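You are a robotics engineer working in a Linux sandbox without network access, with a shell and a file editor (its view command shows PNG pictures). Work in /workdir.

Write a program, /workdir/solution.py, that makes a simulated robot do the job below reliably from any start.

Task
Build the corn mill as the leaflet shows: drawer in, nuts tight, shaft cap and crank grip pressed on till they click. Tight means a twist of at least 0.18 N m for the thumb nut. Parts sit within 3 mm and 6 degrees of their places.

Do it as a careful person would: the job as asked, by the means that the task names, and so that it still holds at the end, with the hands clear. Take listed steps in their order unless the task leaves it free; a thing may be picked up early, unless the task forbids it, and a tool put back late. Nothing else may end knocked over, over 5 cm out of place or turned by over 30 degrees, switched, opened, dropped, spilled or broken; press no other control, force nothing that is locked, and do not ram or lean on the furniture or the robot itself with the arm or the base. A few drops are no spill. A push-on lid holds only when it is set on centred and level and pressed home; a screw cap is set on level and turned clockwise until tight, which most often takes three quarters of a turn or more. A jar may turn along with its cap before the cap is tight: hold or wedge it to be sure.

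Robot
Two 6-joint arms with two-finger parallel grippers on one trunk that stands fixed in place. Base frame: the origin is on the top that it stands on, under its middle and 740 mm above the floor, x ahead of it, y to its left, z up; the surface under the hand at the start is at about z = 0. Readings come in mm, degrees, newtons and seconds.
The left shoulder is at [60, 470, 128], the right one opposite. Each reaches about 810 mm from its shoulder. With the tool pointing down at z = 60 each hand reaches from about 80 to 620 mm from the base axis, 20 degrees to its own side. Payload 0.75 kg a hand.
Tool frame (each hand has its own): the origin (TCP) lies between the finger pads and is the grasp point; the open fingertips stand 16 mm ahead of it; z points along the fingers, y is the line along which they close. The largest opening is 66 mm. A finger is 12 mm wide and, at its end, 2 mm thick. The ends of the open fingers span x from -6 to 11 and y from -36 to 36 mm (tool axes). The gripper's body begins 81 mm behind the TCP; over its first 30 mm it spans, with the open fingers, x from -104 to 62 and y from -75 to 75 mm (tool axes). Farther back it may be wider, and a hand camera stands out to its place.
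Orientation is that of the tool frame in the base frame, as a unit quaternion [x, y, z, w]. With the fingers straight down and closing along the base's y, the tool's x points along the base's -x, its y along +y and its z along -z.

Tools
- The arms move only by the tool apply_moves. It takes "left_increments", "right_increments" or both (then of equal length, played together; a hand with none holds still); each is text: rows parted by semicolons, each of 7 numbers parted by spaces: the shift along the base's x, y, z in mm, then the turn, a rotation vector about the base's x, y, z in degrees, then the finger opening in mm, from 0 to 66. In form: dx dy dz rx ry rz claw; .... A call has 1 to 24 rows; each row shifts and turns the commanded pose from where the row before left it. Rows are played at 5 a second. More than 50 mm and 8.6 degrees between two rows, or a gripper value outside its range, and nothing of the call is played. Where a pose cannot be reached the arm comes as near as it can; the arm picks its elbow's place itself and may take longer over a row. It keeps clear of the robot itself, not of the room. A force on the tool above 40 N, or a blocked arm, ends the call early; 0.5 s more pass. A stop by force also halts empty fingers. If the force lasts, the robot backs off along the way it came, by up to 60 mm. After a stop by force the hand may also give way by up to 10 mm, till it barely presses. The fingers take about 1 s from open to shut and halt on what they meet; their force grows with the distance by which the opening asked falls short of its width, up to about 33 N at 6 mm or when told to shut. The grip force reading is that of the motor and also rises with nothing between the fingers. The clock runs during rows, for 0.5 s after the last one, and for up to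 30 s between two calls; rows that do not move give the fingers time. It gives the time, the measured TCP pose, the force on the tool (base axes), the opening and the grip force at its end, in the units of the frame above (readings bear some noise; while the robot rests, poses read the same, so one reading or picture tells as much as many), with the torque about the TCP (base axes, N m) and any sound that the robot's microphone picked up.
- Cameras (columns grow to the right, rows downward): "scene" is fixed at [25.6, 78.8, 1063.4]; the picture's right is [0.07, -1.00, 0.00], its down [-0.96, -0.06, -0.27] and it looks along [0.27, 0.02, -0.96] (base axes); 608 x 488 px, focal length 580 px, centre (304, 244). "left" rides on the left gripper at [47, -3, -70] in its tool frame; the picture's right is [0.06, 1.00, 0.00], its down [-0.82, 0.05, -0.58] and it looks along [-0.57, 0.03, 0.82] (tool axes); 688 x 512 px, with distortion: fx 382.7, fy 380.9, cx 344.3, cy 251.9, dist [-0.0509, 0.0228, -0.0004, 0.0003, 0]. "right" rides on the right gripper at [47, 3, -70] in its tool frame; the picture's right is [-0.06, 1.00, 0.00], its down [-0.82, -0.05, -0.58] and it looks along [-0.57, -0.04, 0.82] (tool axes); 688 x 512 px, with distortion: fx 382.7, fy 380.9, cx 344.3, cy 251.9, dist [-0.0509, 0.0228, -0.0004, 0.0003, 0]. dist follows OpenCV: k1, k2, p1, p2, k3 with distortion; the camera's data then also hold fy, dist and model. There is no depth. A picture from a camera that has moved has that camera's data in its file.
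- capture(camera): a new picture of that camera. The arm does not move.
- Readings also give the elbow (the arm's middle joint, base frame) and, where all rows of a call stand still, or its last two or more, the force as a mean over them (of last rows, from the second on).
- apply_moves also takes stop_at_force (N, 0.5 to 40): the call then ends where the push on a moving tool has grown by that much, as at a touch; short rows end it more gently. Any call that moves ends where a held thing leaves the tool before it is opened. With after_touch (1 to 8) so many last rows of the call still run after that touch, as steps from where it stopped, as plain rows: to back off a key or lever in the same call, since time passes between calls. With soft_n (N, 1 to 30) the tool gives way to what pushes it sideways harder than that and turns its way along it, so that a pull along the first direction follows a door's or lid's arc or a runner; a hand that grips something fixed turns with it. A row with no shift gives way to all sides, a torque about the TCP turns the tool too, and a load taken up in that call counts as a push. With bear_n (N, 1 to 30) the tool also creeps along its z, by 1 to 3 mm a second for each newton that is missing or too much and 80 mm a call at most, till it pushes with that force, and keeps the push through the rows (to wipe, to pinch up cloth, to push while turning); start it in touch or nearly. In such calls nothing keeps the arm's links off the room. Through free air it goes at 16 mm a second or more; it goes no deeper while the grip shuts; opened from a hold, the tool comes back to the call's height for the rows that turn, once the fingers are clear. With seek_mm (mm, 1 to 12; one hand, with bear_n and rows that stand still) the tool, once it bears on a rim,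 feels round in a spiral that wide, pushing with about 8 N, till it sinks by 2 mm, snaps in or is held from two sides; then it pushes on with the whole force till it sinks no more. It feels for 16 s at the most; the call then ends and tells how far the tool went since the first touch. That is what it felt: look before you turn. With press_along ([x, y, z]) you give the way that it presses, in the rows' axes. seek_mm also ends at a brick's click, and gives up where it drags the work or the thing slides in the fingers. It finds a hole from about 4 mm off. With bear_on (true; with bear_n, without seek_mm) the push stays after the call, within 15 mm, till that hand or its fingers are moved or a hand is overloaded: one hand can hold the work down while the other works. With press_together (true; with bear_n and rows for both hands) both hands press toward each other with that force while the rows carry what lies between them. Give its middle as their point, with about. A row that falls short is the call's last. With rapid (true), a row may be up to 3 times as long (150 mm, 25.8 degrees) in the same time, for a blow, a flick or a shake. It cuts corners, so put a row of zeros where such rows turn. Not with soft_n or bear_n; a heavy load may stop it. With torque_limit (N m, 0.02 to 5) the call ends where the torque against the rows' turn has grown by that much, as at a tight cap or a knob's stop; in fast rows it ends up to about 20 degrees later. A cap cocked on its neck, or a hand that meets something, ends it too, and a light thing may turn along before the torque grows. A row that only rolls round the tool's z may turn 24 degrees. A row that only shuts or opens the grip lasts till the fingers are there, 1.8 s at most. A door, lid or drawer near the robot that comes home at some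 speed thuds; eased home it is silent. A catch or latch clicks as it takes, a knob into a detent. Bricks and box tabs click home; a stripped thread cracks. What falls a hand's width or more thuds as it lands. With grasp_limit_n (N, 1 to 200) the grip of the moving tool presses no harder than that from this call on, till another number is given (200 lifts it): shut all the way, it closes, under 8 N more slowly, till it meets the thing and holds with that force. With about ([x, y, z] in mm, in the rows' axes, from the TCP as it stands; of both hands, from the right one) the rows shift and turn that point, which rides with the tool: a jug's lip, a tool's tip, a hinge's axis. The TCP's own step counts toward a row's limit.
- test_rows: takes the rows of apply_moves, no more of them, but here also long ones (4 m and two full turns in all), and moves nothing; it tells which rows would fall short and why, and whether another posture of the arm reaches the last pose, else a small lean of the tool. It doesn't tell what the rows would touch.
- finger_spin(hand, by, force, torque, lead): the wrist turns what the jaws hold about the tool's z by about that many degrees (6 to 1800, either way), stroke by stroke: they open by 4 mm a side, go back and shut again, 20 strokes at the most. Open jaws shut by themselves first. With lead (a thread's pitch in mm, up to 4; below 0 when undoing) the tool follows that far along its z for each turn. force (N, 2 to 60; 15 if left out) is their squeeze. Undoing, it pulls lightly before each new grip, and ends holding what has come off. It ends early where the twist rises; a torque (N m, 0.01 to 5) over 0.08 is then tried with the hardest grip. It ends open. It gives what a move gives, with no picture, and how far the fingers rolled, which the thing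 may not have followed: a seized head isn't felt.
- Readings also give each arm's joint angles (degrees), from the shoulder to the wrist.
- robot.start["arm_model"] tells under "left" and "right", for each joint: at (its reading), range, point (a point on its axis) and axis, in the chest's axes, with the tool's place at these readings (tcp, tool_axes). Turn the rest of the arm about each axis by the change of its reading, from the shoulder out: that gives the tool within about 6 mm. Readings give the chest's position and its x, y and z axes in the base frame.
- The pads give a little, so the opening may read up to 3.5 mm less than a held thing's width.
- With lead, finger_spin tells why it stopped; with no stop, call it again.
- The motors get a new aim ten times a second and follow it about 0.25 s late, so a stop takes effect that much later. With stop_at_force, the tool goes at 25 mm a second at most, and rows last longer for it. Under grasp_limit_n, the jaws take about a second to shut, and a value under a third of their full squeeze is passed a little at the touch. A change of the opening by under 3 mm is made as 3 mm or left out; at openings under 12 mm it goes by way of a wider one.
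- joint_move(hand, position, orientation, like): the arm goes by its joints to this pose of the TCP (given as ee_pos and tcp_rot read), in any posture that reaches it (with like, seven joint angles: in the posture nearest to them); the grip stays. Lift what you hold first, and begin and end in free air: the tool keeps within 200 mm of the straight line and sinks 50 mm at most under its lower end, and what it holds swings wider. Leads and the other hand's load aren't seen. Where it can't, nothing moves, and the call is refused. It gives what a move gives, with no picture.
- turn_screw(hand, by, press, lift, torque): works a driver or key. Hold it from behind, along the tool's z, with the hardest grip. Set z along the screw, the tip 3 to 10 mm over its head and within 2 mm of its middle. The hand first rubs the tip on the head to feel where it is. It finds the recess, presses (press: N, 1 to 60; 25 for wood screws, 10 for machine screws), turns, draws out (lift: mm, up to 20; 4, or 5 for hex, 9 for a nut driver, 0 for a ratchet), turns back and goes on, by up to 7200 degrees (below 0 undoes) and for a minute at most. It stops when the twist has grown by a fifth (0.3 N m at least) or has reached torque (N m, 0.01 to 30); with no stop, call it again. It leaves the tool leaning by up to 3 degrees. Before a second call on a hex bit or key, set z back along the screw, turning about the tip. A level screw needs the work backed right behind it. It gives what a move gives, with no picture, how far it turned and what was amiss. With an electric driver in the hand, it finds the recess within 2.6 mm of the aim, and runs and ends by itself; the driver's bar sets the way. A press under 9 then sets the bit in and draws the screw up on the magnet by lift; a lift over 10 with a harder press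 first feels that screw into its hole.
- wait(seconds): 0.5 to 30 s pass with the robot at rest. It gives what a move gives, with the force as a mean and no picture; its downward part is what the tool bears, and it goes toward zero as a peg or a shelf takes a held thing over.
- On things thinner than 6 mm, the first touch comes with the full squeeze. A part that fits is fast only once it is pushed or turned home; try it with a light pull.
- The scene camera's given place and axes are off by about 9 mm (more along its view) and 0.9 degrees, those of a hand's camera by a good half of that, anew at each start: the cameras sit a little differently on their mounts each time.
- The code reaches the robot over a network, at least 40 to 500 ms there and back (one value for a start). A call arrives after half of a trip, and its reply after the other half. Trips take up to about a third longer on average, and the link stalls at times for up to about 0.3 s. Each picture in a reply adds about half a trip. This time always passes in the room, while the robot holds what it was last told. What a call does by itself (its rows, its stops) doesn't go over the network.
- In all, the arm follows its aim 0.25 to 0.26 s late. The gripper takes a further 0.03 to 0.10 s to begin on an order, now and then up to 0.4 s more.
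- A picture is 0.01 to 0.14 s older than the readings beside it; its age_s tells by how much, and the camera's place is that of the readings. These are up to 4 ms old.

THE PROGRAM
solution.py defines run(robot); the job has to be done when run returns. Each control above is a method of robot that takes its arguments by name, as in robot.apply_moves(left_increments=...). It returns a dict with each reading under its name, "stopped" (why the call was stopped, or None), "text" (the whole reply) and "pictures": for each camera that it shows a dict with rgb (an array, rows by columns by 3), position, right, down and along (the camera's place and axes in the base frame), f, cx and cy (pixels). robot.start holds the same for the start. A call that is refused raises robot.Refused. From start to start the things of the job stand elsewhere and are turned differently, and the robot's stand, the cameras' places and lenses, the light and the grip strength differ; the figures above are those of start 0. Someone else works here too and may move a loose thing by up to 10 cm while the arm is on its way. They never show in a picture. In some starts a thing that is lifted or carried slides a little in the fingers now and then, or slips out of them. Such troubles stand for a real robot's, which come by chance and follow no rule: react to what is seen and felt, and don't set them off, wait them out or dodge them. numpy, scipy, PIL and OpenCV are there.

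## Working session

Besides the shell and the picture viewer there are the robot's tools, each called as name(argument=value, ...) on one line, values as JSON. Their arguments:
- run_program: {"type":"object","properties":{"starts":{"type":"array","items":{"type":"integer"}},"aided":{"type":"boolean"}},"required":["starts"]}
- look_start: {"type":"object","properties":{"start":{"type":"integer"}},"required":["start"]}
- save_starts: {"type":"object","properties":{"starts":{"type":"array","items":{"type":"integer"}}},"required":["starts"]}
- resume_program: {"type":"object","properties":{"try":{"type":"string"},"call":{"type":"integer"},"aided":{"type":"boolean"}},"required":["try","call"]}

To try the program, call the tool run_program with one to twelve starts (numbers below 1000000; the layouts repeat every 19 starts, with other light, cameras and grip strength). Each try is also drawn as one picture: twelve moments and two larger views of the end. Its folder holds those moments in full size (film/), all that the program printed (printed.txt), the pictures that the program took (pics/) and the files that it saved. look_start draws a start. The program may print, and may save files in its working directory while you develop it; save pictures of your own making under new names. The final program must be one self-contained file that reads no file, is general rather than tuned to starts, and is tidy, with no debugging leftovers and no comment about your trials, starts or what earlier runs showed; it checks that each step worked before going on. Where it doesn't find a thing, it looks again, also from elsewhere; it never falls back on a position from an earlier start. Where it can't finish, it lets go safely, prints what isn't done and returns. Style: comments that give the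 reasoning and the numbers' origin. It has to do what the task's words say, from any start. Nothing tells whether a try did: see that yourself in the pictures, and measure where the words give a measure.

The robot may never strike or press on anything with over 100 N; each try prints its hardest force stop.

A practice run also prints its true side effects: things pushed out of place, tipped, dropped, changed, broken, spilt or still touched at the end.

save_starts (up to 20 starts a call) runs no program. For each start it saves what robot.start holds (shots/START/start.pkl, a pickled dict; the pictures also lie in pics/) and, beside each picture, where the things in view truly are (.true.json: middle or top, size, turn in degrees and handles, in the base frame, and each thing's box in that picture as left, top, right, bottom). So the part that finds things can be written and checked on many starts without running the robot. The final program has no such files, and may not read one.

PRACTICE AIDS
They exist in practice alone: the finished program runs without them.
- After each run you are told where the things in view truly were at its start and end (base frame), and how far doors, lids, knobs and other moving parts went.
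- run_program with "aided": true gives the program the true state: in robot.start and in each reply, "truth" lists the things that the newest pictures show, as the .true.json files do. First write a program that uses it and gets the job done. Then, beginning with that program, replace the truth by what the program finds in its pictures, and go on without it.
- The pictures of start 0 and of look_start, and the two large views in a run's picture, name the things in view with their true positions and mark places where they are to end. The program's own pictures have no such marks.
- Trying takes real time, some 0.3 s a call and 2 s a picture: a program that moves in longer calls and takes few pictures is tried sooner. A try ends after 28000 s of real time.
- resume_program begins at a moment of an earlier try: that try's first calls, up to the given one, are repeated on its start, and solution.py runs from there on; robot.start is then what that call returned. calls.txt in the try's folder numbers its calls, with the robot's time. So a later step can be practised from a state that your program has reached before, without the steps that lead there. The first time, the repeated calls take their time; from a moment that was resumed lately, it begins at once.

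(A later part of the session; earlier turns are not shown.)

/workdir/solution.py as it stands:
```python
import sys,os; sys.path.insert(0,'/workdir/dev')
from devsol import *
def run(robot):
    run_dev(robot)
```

```bash
cd /workdir; cat dev/build.py; sed -n 1,420p /tmp/built.py
```

```text
import glob,re,sys
s=open('/workdir/src/00_head.txt').read()+''.join(open(f).read() for f in sorted(glob.glob('/workdir/src/[1-9]*.py')))
s=re.sub(r'(?m)^ *note\(.*\n( {13}view=.*\n)?','',s)
assert 'note(' not in s
compile(s,'solution','exec'); open(sys.argv[1] if len(sys.argv)>1 else '/workdir/solution.py','w').write(s); print(len(s.splitlines()),'lines')
"""Builds the hand corn mill in the order of its leaflet.

The hand cameras find and measure all things by fitting the edges of solid models, whose sizes
were measured from pictures of the parts. The mill's body serves as a landmark on which each arm
learns the errors of its readings. The body is slid to where the left hand can work on it from
straight above; the right hand brings over the parts that the left one cannot reach. Each step is
checked by sight, touch or sound, and is begun anew when a part has slipped, fallen or been moved.
"""
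import contextlib
import functools
import itertools

import cv2
import numpy as np
from scipy.spatial.transform import Rotation

# ------------------------------------------------------------------------------------------ poses
# Lengths are in mm and angles in degrees. A pose is a 4 x 4 matrix.

UP = np.array([0.0, 0.0, 1.0])


def pose(rot=None, at=(0, 0, 0)):
    T = np.eye(4)
    if rot is not None:
        T[:3, :3] = rot
    T[:3, 3] = at
    return T


def turn(rotvec):
    return Rotation.from_rotvec(np.asarray(rotvec, float), degrees=True).as_matrix()


def rotvec(rot):
    return Rotation.from_matrix(rot[:3, :3]).as_rotvec(degrees=True)


def upright(x, y, z=0.0, yaw=0.0):
    return pose(turn([0, 0, yaw]), (x, y, z))


def inverse(T):
    return pose(T[:3, :3].T, -T[:3, :3].T @ T[:3, 3])


def carry(T, points):
    return np.asarray(points, float) @ T[:3, :3].T + T[:3, 3]


def shifted(T, by):
    return pose(T[:3, :3], T[:3, 3] + np.asarray(by, float))


def nudged(T, step, about=None):
    """T shifted by step[:3] and turned by step[3:] about a point (its origin if none is given)."""
    about = T[:3, 3] if about is None else about
    rot = turn(step[3:])
    return pose(rot @ T[:3, :3], rot @ (T[:3, 3] - about) + about + step[:3])


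def gap(A, B):
    """The step that takes pose B to pose A."""
    return np.r_[A[:3, 3] - B[:3, 3], rotvec(A[:3, :3] @ B[:3, :3].T)]


def unit(v):
    v = np.asarray(v, float)
    return v / (np.linalg.norm(v, axis=-1, keepdims=True) + 1e-12)


def wrap(angle, period=360.0):
    return (angle + period / 2) % period - period / 2


def bearing(v):
    return float(np.degrees(np.arctan2(v[1], v[0])))


def heading(angle):
    return np.array([np.cos(np.radians(angle)), np.sin(np.radians(angle)), 0.0])


def yaw_of(T):
    return bearing(T[:3, 0])


def lean_of(T):
    return float(np.degrees(np.arccos(np.clip(T[2, 2], -1, 1))))


def swing(a, b):
    """The shortest rotation vector that takes direction a to direction b."""
    a, b = unit(a), unit(b)
    return unit(np.cross(a, b)) * np.degrees(np.arccos(np.clip(a @ b, -1, 1)))


# ----------------------------------------------------------------------------------------- solids
# Each solid tells which edges it shows to an eye (points, their directions, how much they count)
# and which rays it blocks.

def spread(length, step, least=2):
    n = max(least, int(length / step + 0.37))
    return (np.arange(n) + 0.5) / n


class Lathe:
    """A turned solid. Its profile of (radius, height[, crease]) runs from the bottom round the
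    outside to the top. A corner counts where it forms the outline, and elsewhere as much as its
    crease value says; one with a negative value never counts."""

    def __init__(self, profile, place=None, weight=1.0):
        self.rz = np.array([p[:2] for p in profile], float)
        self.crease = [p[2] if len(p) > 2 else 0.0 for p in profile]
        self.place = np.eye(4) if place is None else place
        self.weight = weight
        run = unit(np.diff(self.rz, axis=0))
        self.normal = np.c_[run[:, 1], -run[:, 0]]

    def edges(self, eye, step):
        eye = carry(inverse(self.place), eye)
        far, side = np.hypot(eye[0], eye[1]), np.arctan2(eye[1], eye[0])
        out = []
        for k, (r, z) in enumerate(self.rz):
            if r <= 0 or self.crease[k] < 0:
                continue
            a = 2 * np.pi * spread(2 * np.pi * r, step, 16)
            faces = [n[0] * (far * np.cos(a - side) - r) + n[1] * (eye[2] - z) > 0
                     for n in self.normal[[max(k - 1, 0), min(k, len(self.normal) - 1)]]]
            w = np.where(faces[0] != faces[1], 1.0, np.where(faces[0], self.crease[k], 0.0))
            out.append(np.c_[r * np.cos(a), r * np.sin(a), z + 0 * a, -np.sin(a), np.cos(a), 0 * a, w])
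        for (r0, z0), (r1, z1), n in zip(self.rz, self.rz[1:], self.normal):
            cosine = (n[0] * r0 + n[1] * (z0 - eye[2])) / (n[0] * far + 1e-9)
            if n[0] > 0.2 and abs(cosine) < 1 and z1 - z0 > 2:
                s = spread(np.hypot(r1 - r0, z1 - z0), step)[:, None]
                for a in side + np.arccos(cosine) * np.array([-1, 1]):
                    p, q = (np.array([r * np.cos(a), r * np.sin(a), z]) for r, z in ((r0, z0), (r1, z1)))
                    out.append(np.c_[p + s * (q - p), np.tile(unit(q - p), (len(s), 1)), np.ones(len(s))])
        out = np.vstack(out)
        return carry(self.place, out[:, :3]), out[:, 3:6] @ self.place[:3, :3].T, out[:, 6] * self.weight

    def blocks(self, points, rays):
        p = carry(inverse(self.place), points)[:, :, None]
        d = (rays @ self.place[:3, :3])[:, :, None]
        # The walls are sunk a little, so that a ray that grazes them passes.
        r0, z0 = (self.rz[:-1] - 0.05 * self.normal).T
        r1, z1 = (self.rz[1:] - 0.05 * self.normal).T
        z1 = np.where(np.abs(z1 - z0) < 1e-3, z0 + 1e-3, z1)
        slope = (r1 - r0) / (z1 - z0)
        here, grows = r0 + slope * (p[:, 2] - z0), slope * d[:, 2]
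        a = d[:, 0] ** 2 + d[:, 1] ** 2 - grows ** 2
        b = p[:, 0] * d[:, 0] + p[:, 1] * d[:, 1] - here * grows
        c = p[:, 0] ** 2 + p[:, 1] ** 2 - here ** 2
        root = b * b - a * c
        hit = np.zeros(len(points), bool)
        for sign in (-1, 1):
            t = (-b + sign * np.sqrt(np.abs(root))) / (a + 1e-12)
            along = (p[:, 2] + t * d[:, 2] - z0) / (z1 - z0)
            hit |= ((root > 0) & (t > 0.4) & (along >= 0) & (along <= 1)).any(axis=1)
        return hit


class Prism:
    """An upright solid over a convex, anticlockwise outline. crease says how much its edges count
    where they do not form the outline; bevel is the radius to which they are rounded."""

    def __init__(self, outline, low, high, crease=0.0, bevel=0.0, place=None, weight=1.0, foot=1.0):
        ring = np.array(outline, float)
        n = len(ring)
        run = unit(np.roll(ring, -1, axis=0) - ring)
        self.normal = np.vstack([np.c_[run[:, 1], -run[:, 0], np.zeros(n)], -UP, UP])
        self.reach = np.r_[(self.normal[:n, :2] * ring).sum(axis=1), -low, high]
        self.lines = []
        for k in range(n):
            a, b = ring[k], ring[(k + 1) % n]
            self.lines += [(np.r_[a, low], np.r_[b, low], k, n, foot),
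                           (np.r_[a, high], np.r_[b, high], k, n + 1, 1.0),
                           (np.r_[a, low], np.r_[a, high], k, (k - 1) % n, 1.0)]
        self.crease, self.bevel, self.weight = crease, bevel, weight
        self.place = np.eye(4) if place is None else place

    def edges(self, eye, step):
        eye = carry(inverse(self.place), eye)
        facing = self.normal @ eye > self.reach
        out = [np.zeros((0, 7))]
        for a, b, f, g, w in self.lines:
            if not (facing[f] or facing[g]):
                continue
            along, corner = unit(b - a), self.normal[f] + self.normal[g]
            bulge = unit(corner)
            if facing[f] != facing[g]:
                bulge = unit(np.cross(along, eye - a))
                bulge *= np.sign(bulge @ corner)
            else:
                w = w * self.crease
            inset = self.bevel * (bulge - corner / (1 + self.normal[f] @ self.normal[g]))
            s = spread(np.linalg.norm(b - a), step)[:, None]
            out.append(np.c_[a + inset + s * (b - a), np.tile(along, (len(s), 1)), np.full(len(s), w)])
        out = np.vstack(out)
        return carry(self.place, out[:, :3]), out[:, 3:6] @ self.place[:3, :3].T, out[:, 6] * self.weight

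    def blocks(self, points, rays):
        room = self.reach - 0.05 - 0.3 * self.bevel - carry(inverse(self.place), points) @ self.normal.T
        speed = rays @ self.place[:3, :3] @ self.normal.T
        t = room / np.where(np.abs(speed) < 1e-9, 1e-9, speed)
        enters = np.where(speed < 0, t, -np.inf).max(axis=1)
        leaves = np.where(speed >= 0, t, np.inf).min(axis=1)
        return leaves > np.maximum(enters, 0.4) + 2 * self.bevel


def box(x0, x1, y0, y1, z0, z1, **kw):
    return Prism([(x0, y0), (x1, y0), (x1, y1), (x0, y1)], z0, z1, **kw)


class Line:
    """A line on a surface, such as the rim of a hole. It shows from the side that `side` points to."""

    def __init__(self, points, side=UP, weight=1.0):
        self.points, self.side, self.weight = np.array(points, float), np.array(side, float), weight

    def edges(self, eye, step):
        runs = np.diff(self.points, axis=0)
        far = np.r_[0, np.cumsum(np.linalg.norm(runs, axis=1))]
        s = spread(far[-1], step, 12) * far[-1]
        k = np.searchsorted(far, s) - 1
        p = self.points[k] + unit(runs[k]) * (s - far[k])[:, None]
        return p, unit(runs[k]), self.weight * ((eye - p) @ self.side > 0)

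    def blocks(self, points, rays):
        return np.zeros(len(points), bool)


def circle(x, y, z, radius, corners=48):
    a = np.radians(np.arange(corners + 1) * 360.0 / corners)
    return np.c_[x + radius * np.cos(a), y + radius * np.sin(a), z + 0 * a]


class Shape:
    """A rigid set of solids. Another shape can be one of them, at a given place."""

    def __init__(self, solids, place=None, weight=1.0, hides=True):
        self.solids, self.weight, self.hides = list(solids), weight, hides
        self.place = np.eye(4) if place is None else place

    def at(self, place, weight=1.0):
        return Shape([self], place, weight)

    def edges(self, eye, step):
        eye = carry(inverse(self.place), eye)
        p, t, w = (np.concatenate(part) for part in zip(*(s.edges(eye, step) for s in self.solids)))
        return carry(self.place, p), t @ self.place[:3, :3].T, w * self.weight

    def blocks(self, points, rays):
        points, rays = carry(inverse(self.place), points), rays @ self.place[:3, :3]
        return np.any([s.blocks(points, rays) for s in self.solids], axis=0) & self.hides


# --------------------------------------------------------------------------------------- pictures

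class View:
    """A picture with its camera. `hidden` marks what the robot's own fingers cover."""

    def __init__(self, picture, place=None):
        self.rgb = np.asarray(picture["rgb"])[:, :, :3].astype(np.float32)
        self.focal = np.array([picture["f"], picture.get("fy", picture["f"])], float)
        self.centre = np.array([picture["cx"], picture["cy"]], float) - 0.5
        self.dist = np.array(picture.get("dist", [0] * 5), float)
        if place is None:
            u, _, v = np.linalg.svd(np.column_stack([picture[k] for k in ("right", "down", "along")]))
            place = pose(u @ v, picture["position"])
        self.place = place
        self.hidden = np.zeros(self.rgb.shape[:2], bool)
        self.smooth = cv2.GaussianBlur(self.rgb, (0, 0), 0.6)
        self.slants = {}

    @property
    def eye(self):
        return self.place[:3, 3]

    def project(self, points):
        p = (points - self.eye) @ self.place[:3, :3]
        x, y = (p[..., k] / np.maximum(p[..., 2], 1.0) for k in (0, 1))
        k1, k2, p1, p2, k3 = self.dist
        r = np.minimum(x * x + y * y, 2.0)
        grow = 1 + r * (k1 + r * (k2 + r * k3))
        return np.stack([x * grow + 2 * p1 * x * y + p2 * (r + 2 * x * x),
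                         y * grow + p1 * (r + 2 * y * y) + 2 * p2 * x * y], axis=-1) * self.focal + self.centre

    def rays(self, pixels):
        flat = (np.asarray(pixels, float).reshape(-1, 1, 2) - self.centre) / self.focal
        flat = cv2.undistortPoints(flat, np.eye(3), self.dist)[:, 0]
        return unit(np.c_[flat, np.ones(len(flat))] @ self.place[:3, :3].T)

    def on_level(self, pixels, z):
        rays = self.rays(pixels)
        return self.eye + rays * ((z - self.eye[2]) / np.minimum(rays[:, 2], -1e-3))[:, None]

    def shows(self, pixels, margin=4):
        (h, w), u, v = self.hidden.shape, pixels[..., 0], pixels[..., 1]
        return (u >= margin) & (u < w - margin) & (v >= margin) & (v < h - margin) & ~self.read(self.hidden, pixels)

    def slant(self, blur):
        """Per pixel, the direction of the edge there (as cosine and sine of twice its angle), of
        length 1 at a clear edge whatever the light, and near 0 in grain and soft shadow."""
        if blur not in self.slants:
            log = cv2.GaussianBlur(np.log(self.rgb + 14), (0, 0), 0.9)
            gx, gy = (cv2.Scharr(log, cv2.CV_32F, *d, scale=1 / 32) for d in ((1, 0), (0, 1)))
            power = (gx * gx + gy * gy).sum(axis=2) + 0.055 ** 2
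            both = np.dstack([(gx * gx - gy * gy).sum(axis=2), (2 * gx * gy).sum(axis=2)]) / power[..., None]
            self.slants[blur] = cv2.GaussianBlur(both, (0, 0), blur) if blur else both
        return self.slants[blur]

    def tint(self):
        """Per pixel ln(red / green), ln(blue / green) and ln(green). The camera's colour cast, and
        half of its exposure, are taken out by bringing the table's wood to one colour."""
        red, green, blue = np.moveaxis(np.log(self.smooth + 4), 2, 0)
        tint = np.dstack([red - green, blue - green, green])
        wood = (np.abs(red - blue - 0.88) < 0.3) & (green > 4.3)
        if wood.mean() > 0.08:
            tint -= ((np.median(tint[wood], axis=0) - (0.35, -0.47, 4.9)) * (1, 1, 0.5)).astype(np.float32)
        return tint

    def coloured(self, colour):
        return np.any([cv2.inRange(self.tint, *ranges.T.copy())
                       for ranges in np.array(colour, float).reshape(-1, 3, 2)], axis=0)

    def read(self, image, pixels):
        u, v = np.rint(pixels[..., 0]).astype(int), np.rint(pixels[..., 1]).astype(int)
        return image[np.clip(v, 0, image.shape[0] - 1), np.clip(u, 0, image.shape[1] - 1)]

    def cover(self, shape, place):
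        """The pixels within a shape's convex outline."""
        points = self.outline(shape, place, (), 8.0, False)[0]
        points = carry(place, points)
        points = points[unit(points - self.eye) @ self.place[:3, 2] > 0.55]
        mask = np.zeros(self.hidden.shape, np.uint8)
        if len(points) > 2:
            cv2.fillConvexPoly(mask, cv2.convexHull(np.rint(self.project(points)).astype(np.int32)), 1)
        return mask > 0

    def pixels_of(self, shape, place):
        """Some hundred of the pixels that a shape fills."""
        v, u = np.nonzero(self.cover(shape, place) & ~self.hidden)
        pixels = np.c_[u, v][::1 + len(u) // 400]
        if not len(pixels):
            return pixels
        return pixels[shape.at(place).blocks(np.tile(self.eye, (len(pixels), 1)), self.rays(pixels))]

    def outline(self, shape, place, behind=(), spacing=5.0, framed=True):
        """The edges of a shape that this picture should show: points, directions and weights."""
        eye = carry(inverse(place), self.eye)
        points, runs, weights = shape.edges(eye, spacing * np.linalg.norm(eye) / self.focal[0])
        keep = (weights > 0) & (self.shows(self.project(carry(place, points))) | (not framed))
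        points, runs, weights = points[keep], runs[keep], weights[keep]
        keep = ~shape.blocks(points, unit(eye - points))
        world = carry(place, points)
        for other in behind:
            keep &= ~other.blocks(world, unit(self.eye - world))
        return points[keep], runs[keep], weights[keep]

    def trace(self, points, runs):
        """Pixels of edge points, the edges' normals there, and how many pixels a mm of edge takes."""
        pixels = self.project(points)
        along = (self.project(points + 0.1 * runs) - pixels) * 10
        return pixels, unit(along)[..., ::-1] * (1, -1), np.linalg.norm(along, axis=-1)

    def edges_near(self, pixels, normals, reach):
        """How far along each normal the best edge lies, and its contrast (0 where there is none)."""
        s = np.arange(-reach - 1.0, reach + 1.25, 0.5)
        line = pixels[:, None] + s[:, None] * normals[:, None]
        across = normals[:, None, ::-1] * (1, -1)
        colour = sum(cv2.remap(self.smooth, (line + k * across).astype(np.float32), None, cv2.INTER_LINEAR)
                     for k in (-1.5, 0, 1.5)) / 3
        change = np.linalg.norm(colour[:, 2:] - colour[:, :-2], axis=2)
        contrast = (change / (np.linalg.norm(colour[:, 1:-1], axis=2) + 40))[:, 1:-1]
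        before, here, after = change[:, :-2], change[:, 1:-1], change[:, 2:]
        peaks = (here >= before) & (here > after) & self.shows(line[:, 2:-2], 1)
        merit = peaks * np.sqrt(contrast) * np.exp(-0.5 * (s[2:-2] / (0.6 * reach)) ** 2)
        k = np.arange(len(pixels)), merit.argmax(axis=1)
        fine = 0.25 * (before[k] - after[k]) / np.minimum(before[k] - 2 * here[k] + after[k], -1e-6)
        return s[2:-2][k[1]] + np.clip(fine, -0.25, 0.25), contrast[k] * peaks[k]

    def agreement(self, points, runs, weights, blur=1.5, least=0.5):
        """How well edges lie on the picture's; `points` may hold many nearby places at once."""
        pixels = self.project(points)
        nx, ny = self.trace(points if points.ndim == 2 else points.mean(axis=0), runs)[1].T
        seen, slant = self.shows(pixels) * weights, self.read(self.slant(blur), pixels)
        match = slant[..., 0] * (nx * nx - ny * ny) + slant[..., 1] * 2 * nx * ny
        return (match * seen).sum(axis=-1) / np.maximum(seen.sum(axis=-1), least * weights.sum() + 1e-9)


class Fit:
    """A shape's pose as found in pictures, the share of its edges that were there, how many
    edge points that was, what they tell about the pose (an inverse covariance), and the share
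    among the edges that run in the least well met direction."""

    def __init__(self, place, share=0.0, count=0, known=None, least=0.0):
        self.place, self.share, self.count, self.known, self.least = place, share, count, known, least


def fit(views, shape, guess, doubt, behind=(), reaches=(8, 5, 3, 2, 2), start=None, spacing=4.0, size_doubt=0.0):
    """Move a shape till its edges lie on those of the pictures. doubt is how far the guess may be
    off: along x, y, z and about them, or a whole covariance."""
    doubt = np.asarray(doubt, float)
    prior = np.linalg.inv(doubt) if doubt.ndim == 2 else np.diag(doubt ** -2)
    result = Fit(guess if start is None else start)
    for reach in reaches:
        found = []
        for view in views:
            points, runs, weights = view.outline(shape, result.place, behind, spacing)
            if len(points) < 4:
                continue
            pixels, normals, size = view.trace(carry(result.place, points), runs @ result.place[:3, :3].T)
            # Close by, a shape is not true to a pixel; there misses are counted in half millimetres.
            zoom = np.clip(np.median(size) / 2, 1, 2.2)
            offset, contrast = view.edges_near(pixels, normals, round(reach * zoom))
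            # An edge seen nearly end on has its points crowded together.
            weights = weights * np.minimum(size / (np.median(size) + 1e-9), 1)
            found.append((view, points, pixels + offset[:, None] * normals, normals / zoom, weights,
```

```bash
cd /workdir; sed -i -e :a -e '/^\n*$/{$d;N;ba' -e '}' src/30_view.py; python3 dev/build.py /tmp/built.py; python3 dev/unused.py /tmp/built.py | tail -1; sed -n 420,800p /tmp/built.py
```

```text
2626 lines
triple blank 0
            found.append((view, points, pixels + offset[:, None] * normals, normals / zoom, weights,
                          np.clip((contrast - 0.02) / 0.06, 0, 1)))
        if not found:
            return Fit(result.place)
        normals, weights, clear = (np.concatenate([f[k] for f in found]) for k in (3, 4, 5))

        def misses(place):
            return np.concatenate([((v.project(carry(place, p)) - at) * n).sum(axis=1) for v, p, at, n, _, _ in found])

        place = result.place
        for _ in range(3):
            miss = misses(place)
            slope = np.column_stack([(misses(nudged(place, 0.02 * e)) - miss) / 0.02 for e in np.eye(6)])
            # Neighbouring edge points err alike, so each counts as good to 1.5 pixels only.
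            trust = weights * clear / (1 + (miss / (0.3 * reach)) ** 2) ** 2 / 1.5 ** 2
            known, pull = slope.T @ (slope * trust[:, None]), slope.T @ (trust * miss)
            if len(views) == 1:
                # A thing that is a little smaller than its shape would seem farther away.
                farther = np.r_[(place[:3, 3] - views[0].eye) * size_doubt, 0, 0, 0]
                taken = np.outer(known @ farther, farther) / (1 + farther @ known @ farther)
                known, pull = known - taken @ known, pull - taken @ pull
            step = np.linalg.solve(known + prior, -pull - prior @ gap(place, guess))
            place = nudged(place, step)
        met = weights * (clear > 0.3) * (np.abs(misses(place)) < 1.1)
        part, whole = (normals.T @ (normals * w[:, None]) for w in (met, weights + 1e-6))
        least = np.linalg.eigvals(np.linalg.solve(whole + 1e-6 * np.eye(2), part)).real.min()
        result = Fit(place, met.sum() / (weights.sum() + 1e-9), int(met.sum()), known, least)
    return result


def slide(view, shape, guess, reach, behind=(), yaws=(0,), blur=1.5):
    """The best place for a shape within `reach` mm across the line of sight, and its agreement."""
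    sight = guess[:3, 3] - view.eye
    step = 1.3 * blur * np.linalg.norm(sight) / view.focal[0]
    a = unit(np.cross(sight, view.place[:3, 1]))
    grid = np.arange(-int(reach / step), int(reach / step) + 1) * step
    shifts = (grid[:, None, None] * a + grid[None, :, None] * unit(np.cross(sight, a))).reshape(-1, 3)
    best = (guess, -1.0)
    for yaw in yaws:
        place = nudged(guess, np.array([0, 0, 0, 0, 0, yaw], float))
        points, runs, weights = view.outline(shape, place, behind, 7.0)
        if len(points) < 6:
            continue
        score = view.agreement(carry(place, points) + shifts[:, None], runs @ place[:3, :3].T, weights, blur, 0.8)
        k = (score * (1 - 0.12 * (shifts ** 2).sum(axis=1) / reach ** 2)).argmax()
        if score[k] > best[1]:
            best = (shifted(place, shifts[k]), float(score[k]))
    return best


def fingers(width):
    """The edges of the two fingers that a hand camera sees against the room (tool frame)."""
    lines = []
    for side in (-1, 1):
        def spot(x, y, z):
            return x, side * (y + width / 2), z
        lines += [Line([spot(8.8, -0.1, 16), spot(-1.1, -0.1, 16)], (1, 0, -1)),
                  Line([spot(-1.1, -0.1, 16), spot(-18.0, 4.64, -30.3)], (1, 0, -1)),
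                  Line([spot(8.8, 1.9, 16), spot(16.1, 17.8, -20.3)], (1, 0, -1))]
    return Shape(lines)


def hide_fingers(view, tool, width):
    rim = np.array([(8.8, -0.1, 16), (8.8, 1.9, 16), (16.1, 17.8, -20.3), (22.4, 19, -40), (24, 50, -40)])
    back = np.array([(-28, 7.5, -58), (-18.0, 4.64, -30.3), (-1.1, -0.1, 16)])
    mask = np.zeros(view.hidden.shape, np.uint8)
    for side in (-1, 1):
        a, b = (view.project(carry(tool, (p + (0, width / 2, 0)) * (1, side, 1))) for p in (rim, back))
        corners = [(344 + side * 2000, a[-1, 1]), (344 + side * 2000, 2000), (b[0, 0], 2000)]
        cv2.fillPoly(mask, [np.rint(np.vstack([a, corners, b])).astype(np.int32)], 1)
    view.hidden = cv2.dilate(mask, np.ones((7, 7), np.uint8)) > 0


# ------------------------------------------------------------------------------------ the mill's parts

# All sizes were measured in pictures of the parts, to some 0.5 mm. The mill's frame has its origin
# on the table under the centre pin, x along the bridge and the drawer's opening toward -y.
# The rods' distance from the pin, three heights, and the crank's length between its centres:
ROD, ROD_TOP, PIN_TOP, DECK, THROW = 58.1, 184.0, 104.0, 75.5, 80.0
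DECK_SHAPE = Shape([box(-73, 73, -67, 67, 66, DECK, crease=0.3),
                    Lathe([(30, DECK), (30, 83.5, 0.5), (25.3, 83.5, 0.5), (25.3, DECK, -1)], weight=0.5)])
BODY = Shape([
    DECK_SHAPE,
    box(-78, 78, -65, 73, 2, 13.5, bevel=3, foot=0.3, weight=0.6),
    box(-69.7, -53.3, -65, 65, 12.5, 67, crease=0.5, weight=0.6),
    box(53.3, 69.7, -65, 65, 12.5, 67, crease=0.5, weight=0.6),
    box(-54, 54, 53, 65, 12.5, 67, weight=0),
    Lathe([(3.8, 73, -1), (3.8, PIN_TOP - 2), (2.3, PIN_TOP), (0, PIN_TOP)], weight=0.5),
    Line([(-69.7, 65, 13.5), (69.7, 65, 13.5)], (0, 1, 0), 0.5),
    *(Line([(s * 53.3, -65, 13.5), (s * 69.7, -65, 13.5)], (0, -1, 0), 0.5) for s in (-1, 1)),
    *(Line([(s * 69.7, -65, 13.5), (s * 69.7, 65, 13.5)], (s, 0, 0), 0.5) for s in (-1, 1)),
    *(Lathe([(3.8, DECK), (3.8, ROD_TOP - 2), (2.6, ROD_TOP), (0, ROD_TOP)], pose(at=(s * ROD, 0, 0)))
      for s in (-1, 1))])


def tube(radius, bore, height):
    return Lathe([(bore, 0, -1), (radius, 0), (radius, height, 0.5), (bore, height, 0.7), (bore, 0, -1)])


def pointing(at, yaw, lean=0.0, toward=None):
    """A tool pose with the fingers down and the camera looking along the bearing yaw. The
    fingertips are then swung out by lean, toward that bearing unless another is given."""
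    out = heading(yaw if toward is None else toward)
    return pose(turn(lean * np.cross(out, UP)) @ turn([0, 0, yaw]) @ np.diag([-1.0, 1.0, -1.0]), at)


def pinch(at, yaw, lean=0.0, toward=None):
    """The tool pose that has the middle of the fingertips' ends at a point."""
    return pointing(at, yaw, lean, toward) @ pose(at=(-3.5, 0, -16))


def round_holds(tips):
    """Ways to take a turned part, with the fingertips `tips` above its foot. A leaning hand
    turns about a point 6 mm up the pads, so that they stay on the part."""
    return [pinch((0, 0, tips + 6), yaw, lean) @ pose(at=(0, 0, 6))
            for lean in (0, 12, 24) for yaw in range(0, 360, 15)]


class Kind:
    """What is known of a part: its shape (origin at its foot, as it stands in the mill), the room
    that it takes (blocks: x, y, half length, half width, corner radius, top), the width at
    which it is held, the tool poses that hold it, and the turn after which it is the same again."""

    def __init__(self, name, shape, blocks, width=0.0, holds=(), period=360.0):
        self.name, self.shape, self.width, self.holds, self.period = name, shape, width, holds, period
        self.blocks = np.array(blocks, float).reshape(-1, 6)
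        self.height, self.round = self.blocks[:, 5].max(), period < 20


def turned(name, solid, width, holds):
    return Kind(name, Shape([solid]), [(0, 0, 0, 0, *solid.rz.max(axis=0))], width, holds, 15.0)


MILL = Kind("mill body", BODY, [
    (0, 4, 75, 66, 3, 13.5), (0, 0, 72, 66, 1, DECK), (0, 0, 0, 0, 30, 83.5),
    (0, 0, 0, 0, 3.8, PIN_TOP), (ROD, 0, 0, 0, 3.8, ROD_TOP), (-ROD, 0, 0, 0, 3.8, ROD_TOP)])
# It is held by its front wall, beside the knob.
DRAWER = Kind("drawer", Shape([
    Shape([box(-51, 51, -47.3, 70.5, 0, 48.6, bevel=1.2, crease=0.2, foot=0.6)], hides=False),
    *(box(*wall, 0.5, 48.5, weight=0)
      for wall in ((-50, 50, -47, -44), (-50, 50, 66.5, 69.5), (-50, -47, -47, 69), (47, 50, -47, 69))),
    box(-50, 50, -47, 69, 0.5, 3.6, weight=0),
    *(Line([(-47, -44, z), (47, -44, z), (47, 66.5, z), (-47, 66.5, z), (-47, -44, z)], weight=0.5) for z in (3.7, 49)),
    Lathe([(4.3, 0), (4.3, 9, -1), (10.9, 10.5), (10.9, 19.7, 0.3), (8.2, 22.7), (0, 22.7)],
          pose(turn([90, 0, 0]), (0, -47, 26.4)))]),
    [(0, 11, 50, 58, 1, 49), (0, -59, 0, 0, 11, 36)], 4.0,
    [pinch((side * 23, -46, 25), 90 + side * 90) for side in (-1, 1)])
SPRING = turned("spring", Lathe([(5.1, 0, -1), (6.8, 0), (7.8, 1), (7.8, 13), (6.8, 14), (5.1, 13, 0.7), (5.1, 0, -1)]),
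                15.6, round_holds(5))
SHAFT = Kind("burr shaft",
             Shape([Lathe([(0, 0), (15.1, 0), (8.6, 26.3, 0.5), (4.9, 26.3, -1), (4.9, 100.3), (4.3, 100.3, -1),
                           (4.3, 113.7), (2.9, 113.7, -1), (2.9, 124.5), (1.9, 126), (0, 126)])]),
             [(0, 0, 0, 0, 15, 27), (0, 0, 0, 0, 4.8, 126)], 7.2, round_holds(102.5), 15.0)
RING = turned("ring burr", Lathe([(16, 0, -1), (23.8, 0), (23.8, 40, 0.5), (18, 40, 0.4), (16, 38, 0.7), (16, 0, -1)]),
              47.6, round_holds(31))
# It is wider than the hand opens, so it is held by the wall of its funnel, with the hand leaning along that.
HOPPER = Kind("hopper",
              Shape([Lathe([(24.5, 0, 0.5), (27.9, 0), (27.9, 32, -1), (43.6, 59), (43.6, 64, 0.3), (40.5, 64, 0.5),
                            (40.5, 60, -1), (24.5, 32.3, 0.5), (24.5, 0, -1)])]),
              [(0, 0, 0, 0, 43.6, 64)], 4.5,
              [pinch(heading(side) * 34.2 + 44.3 * UP, side + way, 22.7, side + 180)
               for side in range(0, 360, 15) for way in (-90, 90)], 15.0)
PILLAR = turned("pillar", tube(7.9, 5.2, 78), 15.8, round_holds(61))
BRIDGE = Kind("bridge", Shape([box(-72, 72, -12, 12, 0, 12, crease=0.3, foot=0.6), Line(circle(0, 0, 12, 5.7)),
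                               Line(circle(ROD, 0, 12, 4.9)), Line(circle(-ROD, 0, 12, 4.9))]),
              [(0, 0, 71, 11, 1, 12)], 24.0, [pinch((0, 0, 2.5), yaw) for yaw in (0, 180)], 180.0)
# It is held on the wrist's axis, about which it will be turned.
NUT = turned("thumb nut", Lathe([(5, 0, 0.7), (7.7, 0, 0.7), (7.7, 4.4, -1), (12.4, 4.4, 0.5),
                                 (12.4, 16, 0.5), (5, 16, 0.7), (5, 0, -1)]),
             25.0, [hold @ pose(at=(3.5, 0, 0)) for hold in round_holds(4)])
COLLAR = turned("collar", tube(16.7, 5.4, 22), 33.4, round_holds(8))
CRANK = Kind("crank", Shape([
    Lathe([(0, 0), (10.9, 0), (10.9, 16, 0.4), (0, 16)]), Line(circle(0, 0, 16, 4.7, 6)),
    Prism([(5, 6.9), (5, -6.9)] + [(81 + 6.9 * np.sin(a), -6.9 * np.cos(a)) for a in np.radians(range(0, 181, 30))],
          0, 8, bevel=0.8, foot=0.6),
    Lathe([(3.9, 8), (3.9, 23), (3.2, 24), (0, 24)], pose(at=(THROW, 0, 0)))]),
    [(0, 0, 0, 0, 10.9, 16), (43, 0, 38, 0, 6.9, 8), (THROW, 0, 0, 0, 3.9, 24)], 21.8,
    [pointing((0, 0, 19.5), yaw) for yaw in (0, 180)])
GRIP = turned("crank grip", Lathe([(0, 0), (10.9, 0), (10.9, 18, -1), (15, 22), (15, 32, 0.3), (9, 37), (0, 37)]),
              30.0, round_holds(19))
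CAP = turned("shaft cap", Lathe([(0, 0), (9, 0), (9, 13.2), (5, 17), (0, 17)]), 17.8, round_holds(4.5))


TRAY = Kind("tray", None, [(0, 0, 132, 92, 18, 12)], period=180.0)
TRAY_FLOOR = 4.0
PEG = Kind("peg", None, [(0, 0, 0, 0, 4, 15)])    # on the tray, one under each pillar
KIT = (DRAWER, SPRING, SHAFT, RING, HOPPER, PILLAR, PILLAR, BRIDGE, NUT, NUT, COLLAR, CRANK, GRIP, CAP)


# ------------------------------------------------------------------------------------------- arms

JOINTS = [0, 1, 3, 4, 5, 6]    # the third of the seven readings belongs to no joint


class Trouble(Exception):
    """A step did not go as meant."""


class Chain:
    """An arm's kinematics, from the model that the robot gives at the start."""

    def __init__(self, start, hand):
        model = start["arm_model"][hand]
        chest = pose(np.array(start["chest axes"], float).T, start["chest position"])
        self.at, self.range = (np.array(model[k], float)[JOINTS] for k in ("at", "range"))
        self.points = carry(chest, np.array(model["point"])[JOINTS])
        self.axes = unit(np.array(model["axis"])[JOINTS] @ chest[:3, :3].T)
        u, _, v = np.linalg.svd(np.array(model["tool_axes"]).T)
        self.tool = chest @ pose(u @ v, model["tcp"])
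        self.cross = np.array([np.cross(np.eye(3), a) for a in self.axes])

    def forward(self, q):
        """The tool's pose, how it moves with a degree of each joint, and where the joints are."""
        T, points, axes = np.eye(4), np.zeros((6, 3)), np.zeros((6, 3))
        for k, a in enumerate(np.radians(q - self.at)):
            points[k], axes[k] = T[:3, :3] @ self.points[k] + T[:3, 3], T[:3, :3] @ self.axes[k]
            rot = np.eye(3) + np.sin(a) * self.cross[k] + (1 - np.cos(a)) * self.cross[k] @ self.cross[k]
            T = T @ pose(rot, self.points[k] - rot @ self.points[k])
        T = T @ self.tool
        return T, np.vstack([np.radians(np.cross(axes, T[:3, 3] - points).T), axes.T]), points

    def solve(self, goal, q):
        """The joint angles nearest to q that give this pose, or None."""
        for _ in range(40):
            T, slope, _ = self.forward(q)
            miss = gap(goal, T)
            if np.abs(miss).max() < 0.003:
                return wrap(q)
            step = np.linalg.solve(slope.T @ slope + 1e-4 * np.eye(6), slope.T @ miss)
            q = q + step * min(1.0, 15 / np.abs(step).max())
        return None


class Arm:
    """One arm. Its joints rest anywhere within a band of friction round their orders, so it keeps
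    track of that band and orders each joint to the band's far side. `errors` holds what the
    pictures have told about the readings: six joint offsets and the camera's misplacement."""

    def __init__(self, robot, hand):
        self.robot, self.hand = robot, hand
        self.chain = Chain(robot.start, hand)
        self.shoulder = self.chain.points[1]
        self.errors = np.zeros(12)
        self.mount = None                                         # the camera's pose in the tool frame
        self.held, self.hold = None, None                         # a thing, and its pose in the tool frame
        self.band = np.array([0.1, 0.7, 0.1, 0.15, 0.15, 0.1])    # half widths, degrees
        self.droop = np.zeros(6)                                  # the band's middle less the order
        self.misses = []                                          # poses at which it bumped, or failed to grip
        self.snaps = 0                                            # how often something was heard to snap in
        self.take(robot.start)
        self.order, self.claw = self.q.copy(), min(self.width, 66.0)

    def take(self, reply):
        self.snaps += any(word in str(reply.get("heard")) for word in ("snap", "click"))
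        self.read = pose(Rotation.from_quat(reply[self.hand + "_tcp_rot"]).as_matrix(), reply[self.hand + "_ee_pos"])
        self.width = reply[self.hand + "_grip_width"]
        self.force = np.array(reply[self.hand + "_force"], float)
        self.twist = reply[self.hand + "_wrist_torque"][2]
        # The TCP's place is read more finely than the joints, so it refines them.
        q = np.array(reply[self.hand + "_joint angles"], float)[JOINTS]
        T, slope, _ = self.chain.forward(q)
        self.q = q + np.linalg.pinv(slope[:3]) @ (self.read[:3, 3] - T[:3, 3])
        return reply

    def truly(self, q):
        """Where the tool is when the joints read q."""
        return self.chain.forward(q + self.errors[:6])[0] @ nudged(np.eye(4), self.errors[6:])

    @property
    def tool(self):
        return self.truly(self.q)

    def range_to(self, point):
        return float(np.linalg.norm((point - self.shoulder)[:2]))

    def joints_for(self, goal, stretch=594.0):
        """The readings at which the tool has this pose, or None. The wrist, 200 mm behind the TCP,
        is kept within `stretch` of the shoulder; the straight arm would give 606 mm."""
        wrist = carry(goal, (0, 0, -200))
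        if np.linalg.norm(wrist - self.shoulder) > stretch or self.range_to(wrist) < 110:
            return None
        # Start from an elbow-up posture that faces the goal.
        near = np.array([bearing(wrist - self.shoulder) * self.chain.axes[0, 2], 0, 80, 0, 80, 0.0])
        T, slope, _ = self.chain.forward(near)
        near[5] = gap(goal, T)[3:] @ slope[3:, 5]
        q = self.chain.solve(goal @ inverse(nudged(np.eye(4), self.errors[6:])), near)
        if q is None:
            return None
        q = q - self.errors[:6]
        inside = np.all((q > self.chain.range[:, 0] + 4) & (q < self.chain.range[:, 1] - 4))
        return q if inside and q[4] > 15 and q[0] > -80 else None    # it does not go behind its shoulder

    def call(self, name, **arguments):
        try:
            return self.take(getattr(self.robot, name)(**arguments))
        except self.robot.Refused as refusal:
            self.order = self.q - self.droop
            raise Trouble(f"the robot refused a move: {refusal}") from refusal

    def play(self, steps, claw=None, **options):
        """Play rows of six numbers each; tell why they were stopped, if they were."""
        self.claw = self.claw if claw is None else float(np.clip(claw, 0, 66))
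        rows = [" ".join(f"{x:.3f}" for x in (*step, self.claw)) for step in steps]
        for k in range(0, len(rows), 24):
            reply = self.call("apply_moves", **{self.hand + "_increments": ";".join(rows[k:k + 24])}, **options)
            if reply["stopped"]:
                self.order = self.q - self.droop    # a stop leaves the arm where it is, not pushing
                if self.held is not None:
                    self.call("wait", seconds=1.0)    # time for the fingers to shut, if they are empty
                break
        if self.held is not None and self.claw == 0 and self.width < 0.8:
            thing, self.held = self.held, None
            thing.place = self.tool @ self.hold
            thing.lose()
            raise Trouble(f"the {thing.kind.name} slipped out of the {self.hand} hand")
        return reply["stopped"]

    def between(self, a, b, shares):
        """Poses on the way from joints a to joints b. The TCP goes straight, and the tool turns as
        it would if all joints moved evenly, which keeps the wrist within its range."""
        first, last = (self.chain.forward(q)[0][:3, 3] for q in (a, b))
        return [pose(self.chain.forward(a + s * (b - a))[0][:3, :3], first + s * (last - first)) for s in shares]

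    def steer(self, q, pace=45.0, learn=True, **options):
        """Go to where the joints read q, easing in and out, by `pace` mm a row at most."""
        way = np.where(np.abs(q - self.q) > 0.04, np.sign(q - self.q), 0)
        order = np.where(way != 0, q - self.droop + way * self.band, self.order)
        marks = self.between(self.order, order, np.linspace(0, 1, 9))
        steps = np.array([gap(b, a) for a, b in zip(marks, marks[1:])]).reshape(8, 2, 3)
        length, angle = 8 * np.linalg.norm(steps, axis=2).max(axis=0)
        s = np.linspace(0, 1, 2 + int(1.5 * max(length / pace, angle / 8.2)))
        poses = self.between(self.order, order, s * s * (3 - 2 * s))
        before, self.order = self.q, order
        stopped = self.play([gap(b, a) for a, b in zip(poses, poses[1:])] + [np.zeros(6)], **options)
        if learn and not stopped:
            self.learn(before, way)
        return stopped

    def learn(self, before, way):
        lag = self.q - self.order
        moved = (self.q - before) * way > 0.05
        middle = np.where(moved, lag + way * self.band, np.clip(self.droop, lag - self.band, lag + self.band))
        # After a long move the load is a new one; after a short one half the miss is chance.
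        self.droop = self.droop + (middle - self.droop) * (1.0 if np.abs(self.q - before).max() > 6 else 0.5)

    def move(self, goal, pace=45.0, **options):
        q = self.joints_for(goal, 601.0)
        if q is None:
            raise Trouble(f"the {self.hand} hand cannot reach {np.round(goal[:3, 3])}")
        return self.steer(q, pace, **options)

    def go(self, goal, pace=45.0, **options):
        """A move that has to run to its end. If it does not, the hand backs off the way it came."""
        before, stopped = self.q, self.move(goal, pace, **options)
        if stopped:
            self.misses.append(goal)
            back = before - self.q
            self.steer(self.q + back * min(1.0, 15 / (np.abs(back).max() + 0.1)), 12, learn=False)
            raise Trouble(f"the {self.hand} hand was stopped: {stopped}")

    def settle(self, goal, point=(0, 0, 16), within=0.6, tries=6):
        """Creep up to a pose till a point of the tool frame is that near its place, sideways.
        Tell how near it has come."""
        for _ in range(tries):
            miss, askew = carry(goal, point) - carry(self.tool, point), np.abs(gap(goal, self.tool)[3:]).max()
            if np.hypot(*miss[:2]) < within and abs(miss[2]) < 1 + within and askew < 0.4 + within / 2:
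                break
            self.go(goal, 20)
        return np.hypot(*(carry(goal, point) - carry(self.tool, point))[:2])

    def advance(self, goal, way, step, give, press=False, learn=True):
        """Go on to a pose in short steps along `way`; with `press`, till something bears against
        the hand. Tell how far short of the pose it came. The arm gives by about 1 mm a newton,
        so it is taken as held up once it lags by `give` mm."""
        lead = left = (goal - self.tool)[:3, 3] @ way
        while True:
            lead, droop = max(lead - step, -give - 3 if press else min(-1.0, lead - 2)), self.droop
            self.go(shifted(goal, -lead * way), 14, learn=learn)
            left = (goal - self.tool)[:3, 3] @ way
            if left - lead > 2:
                self.droop = droop
```

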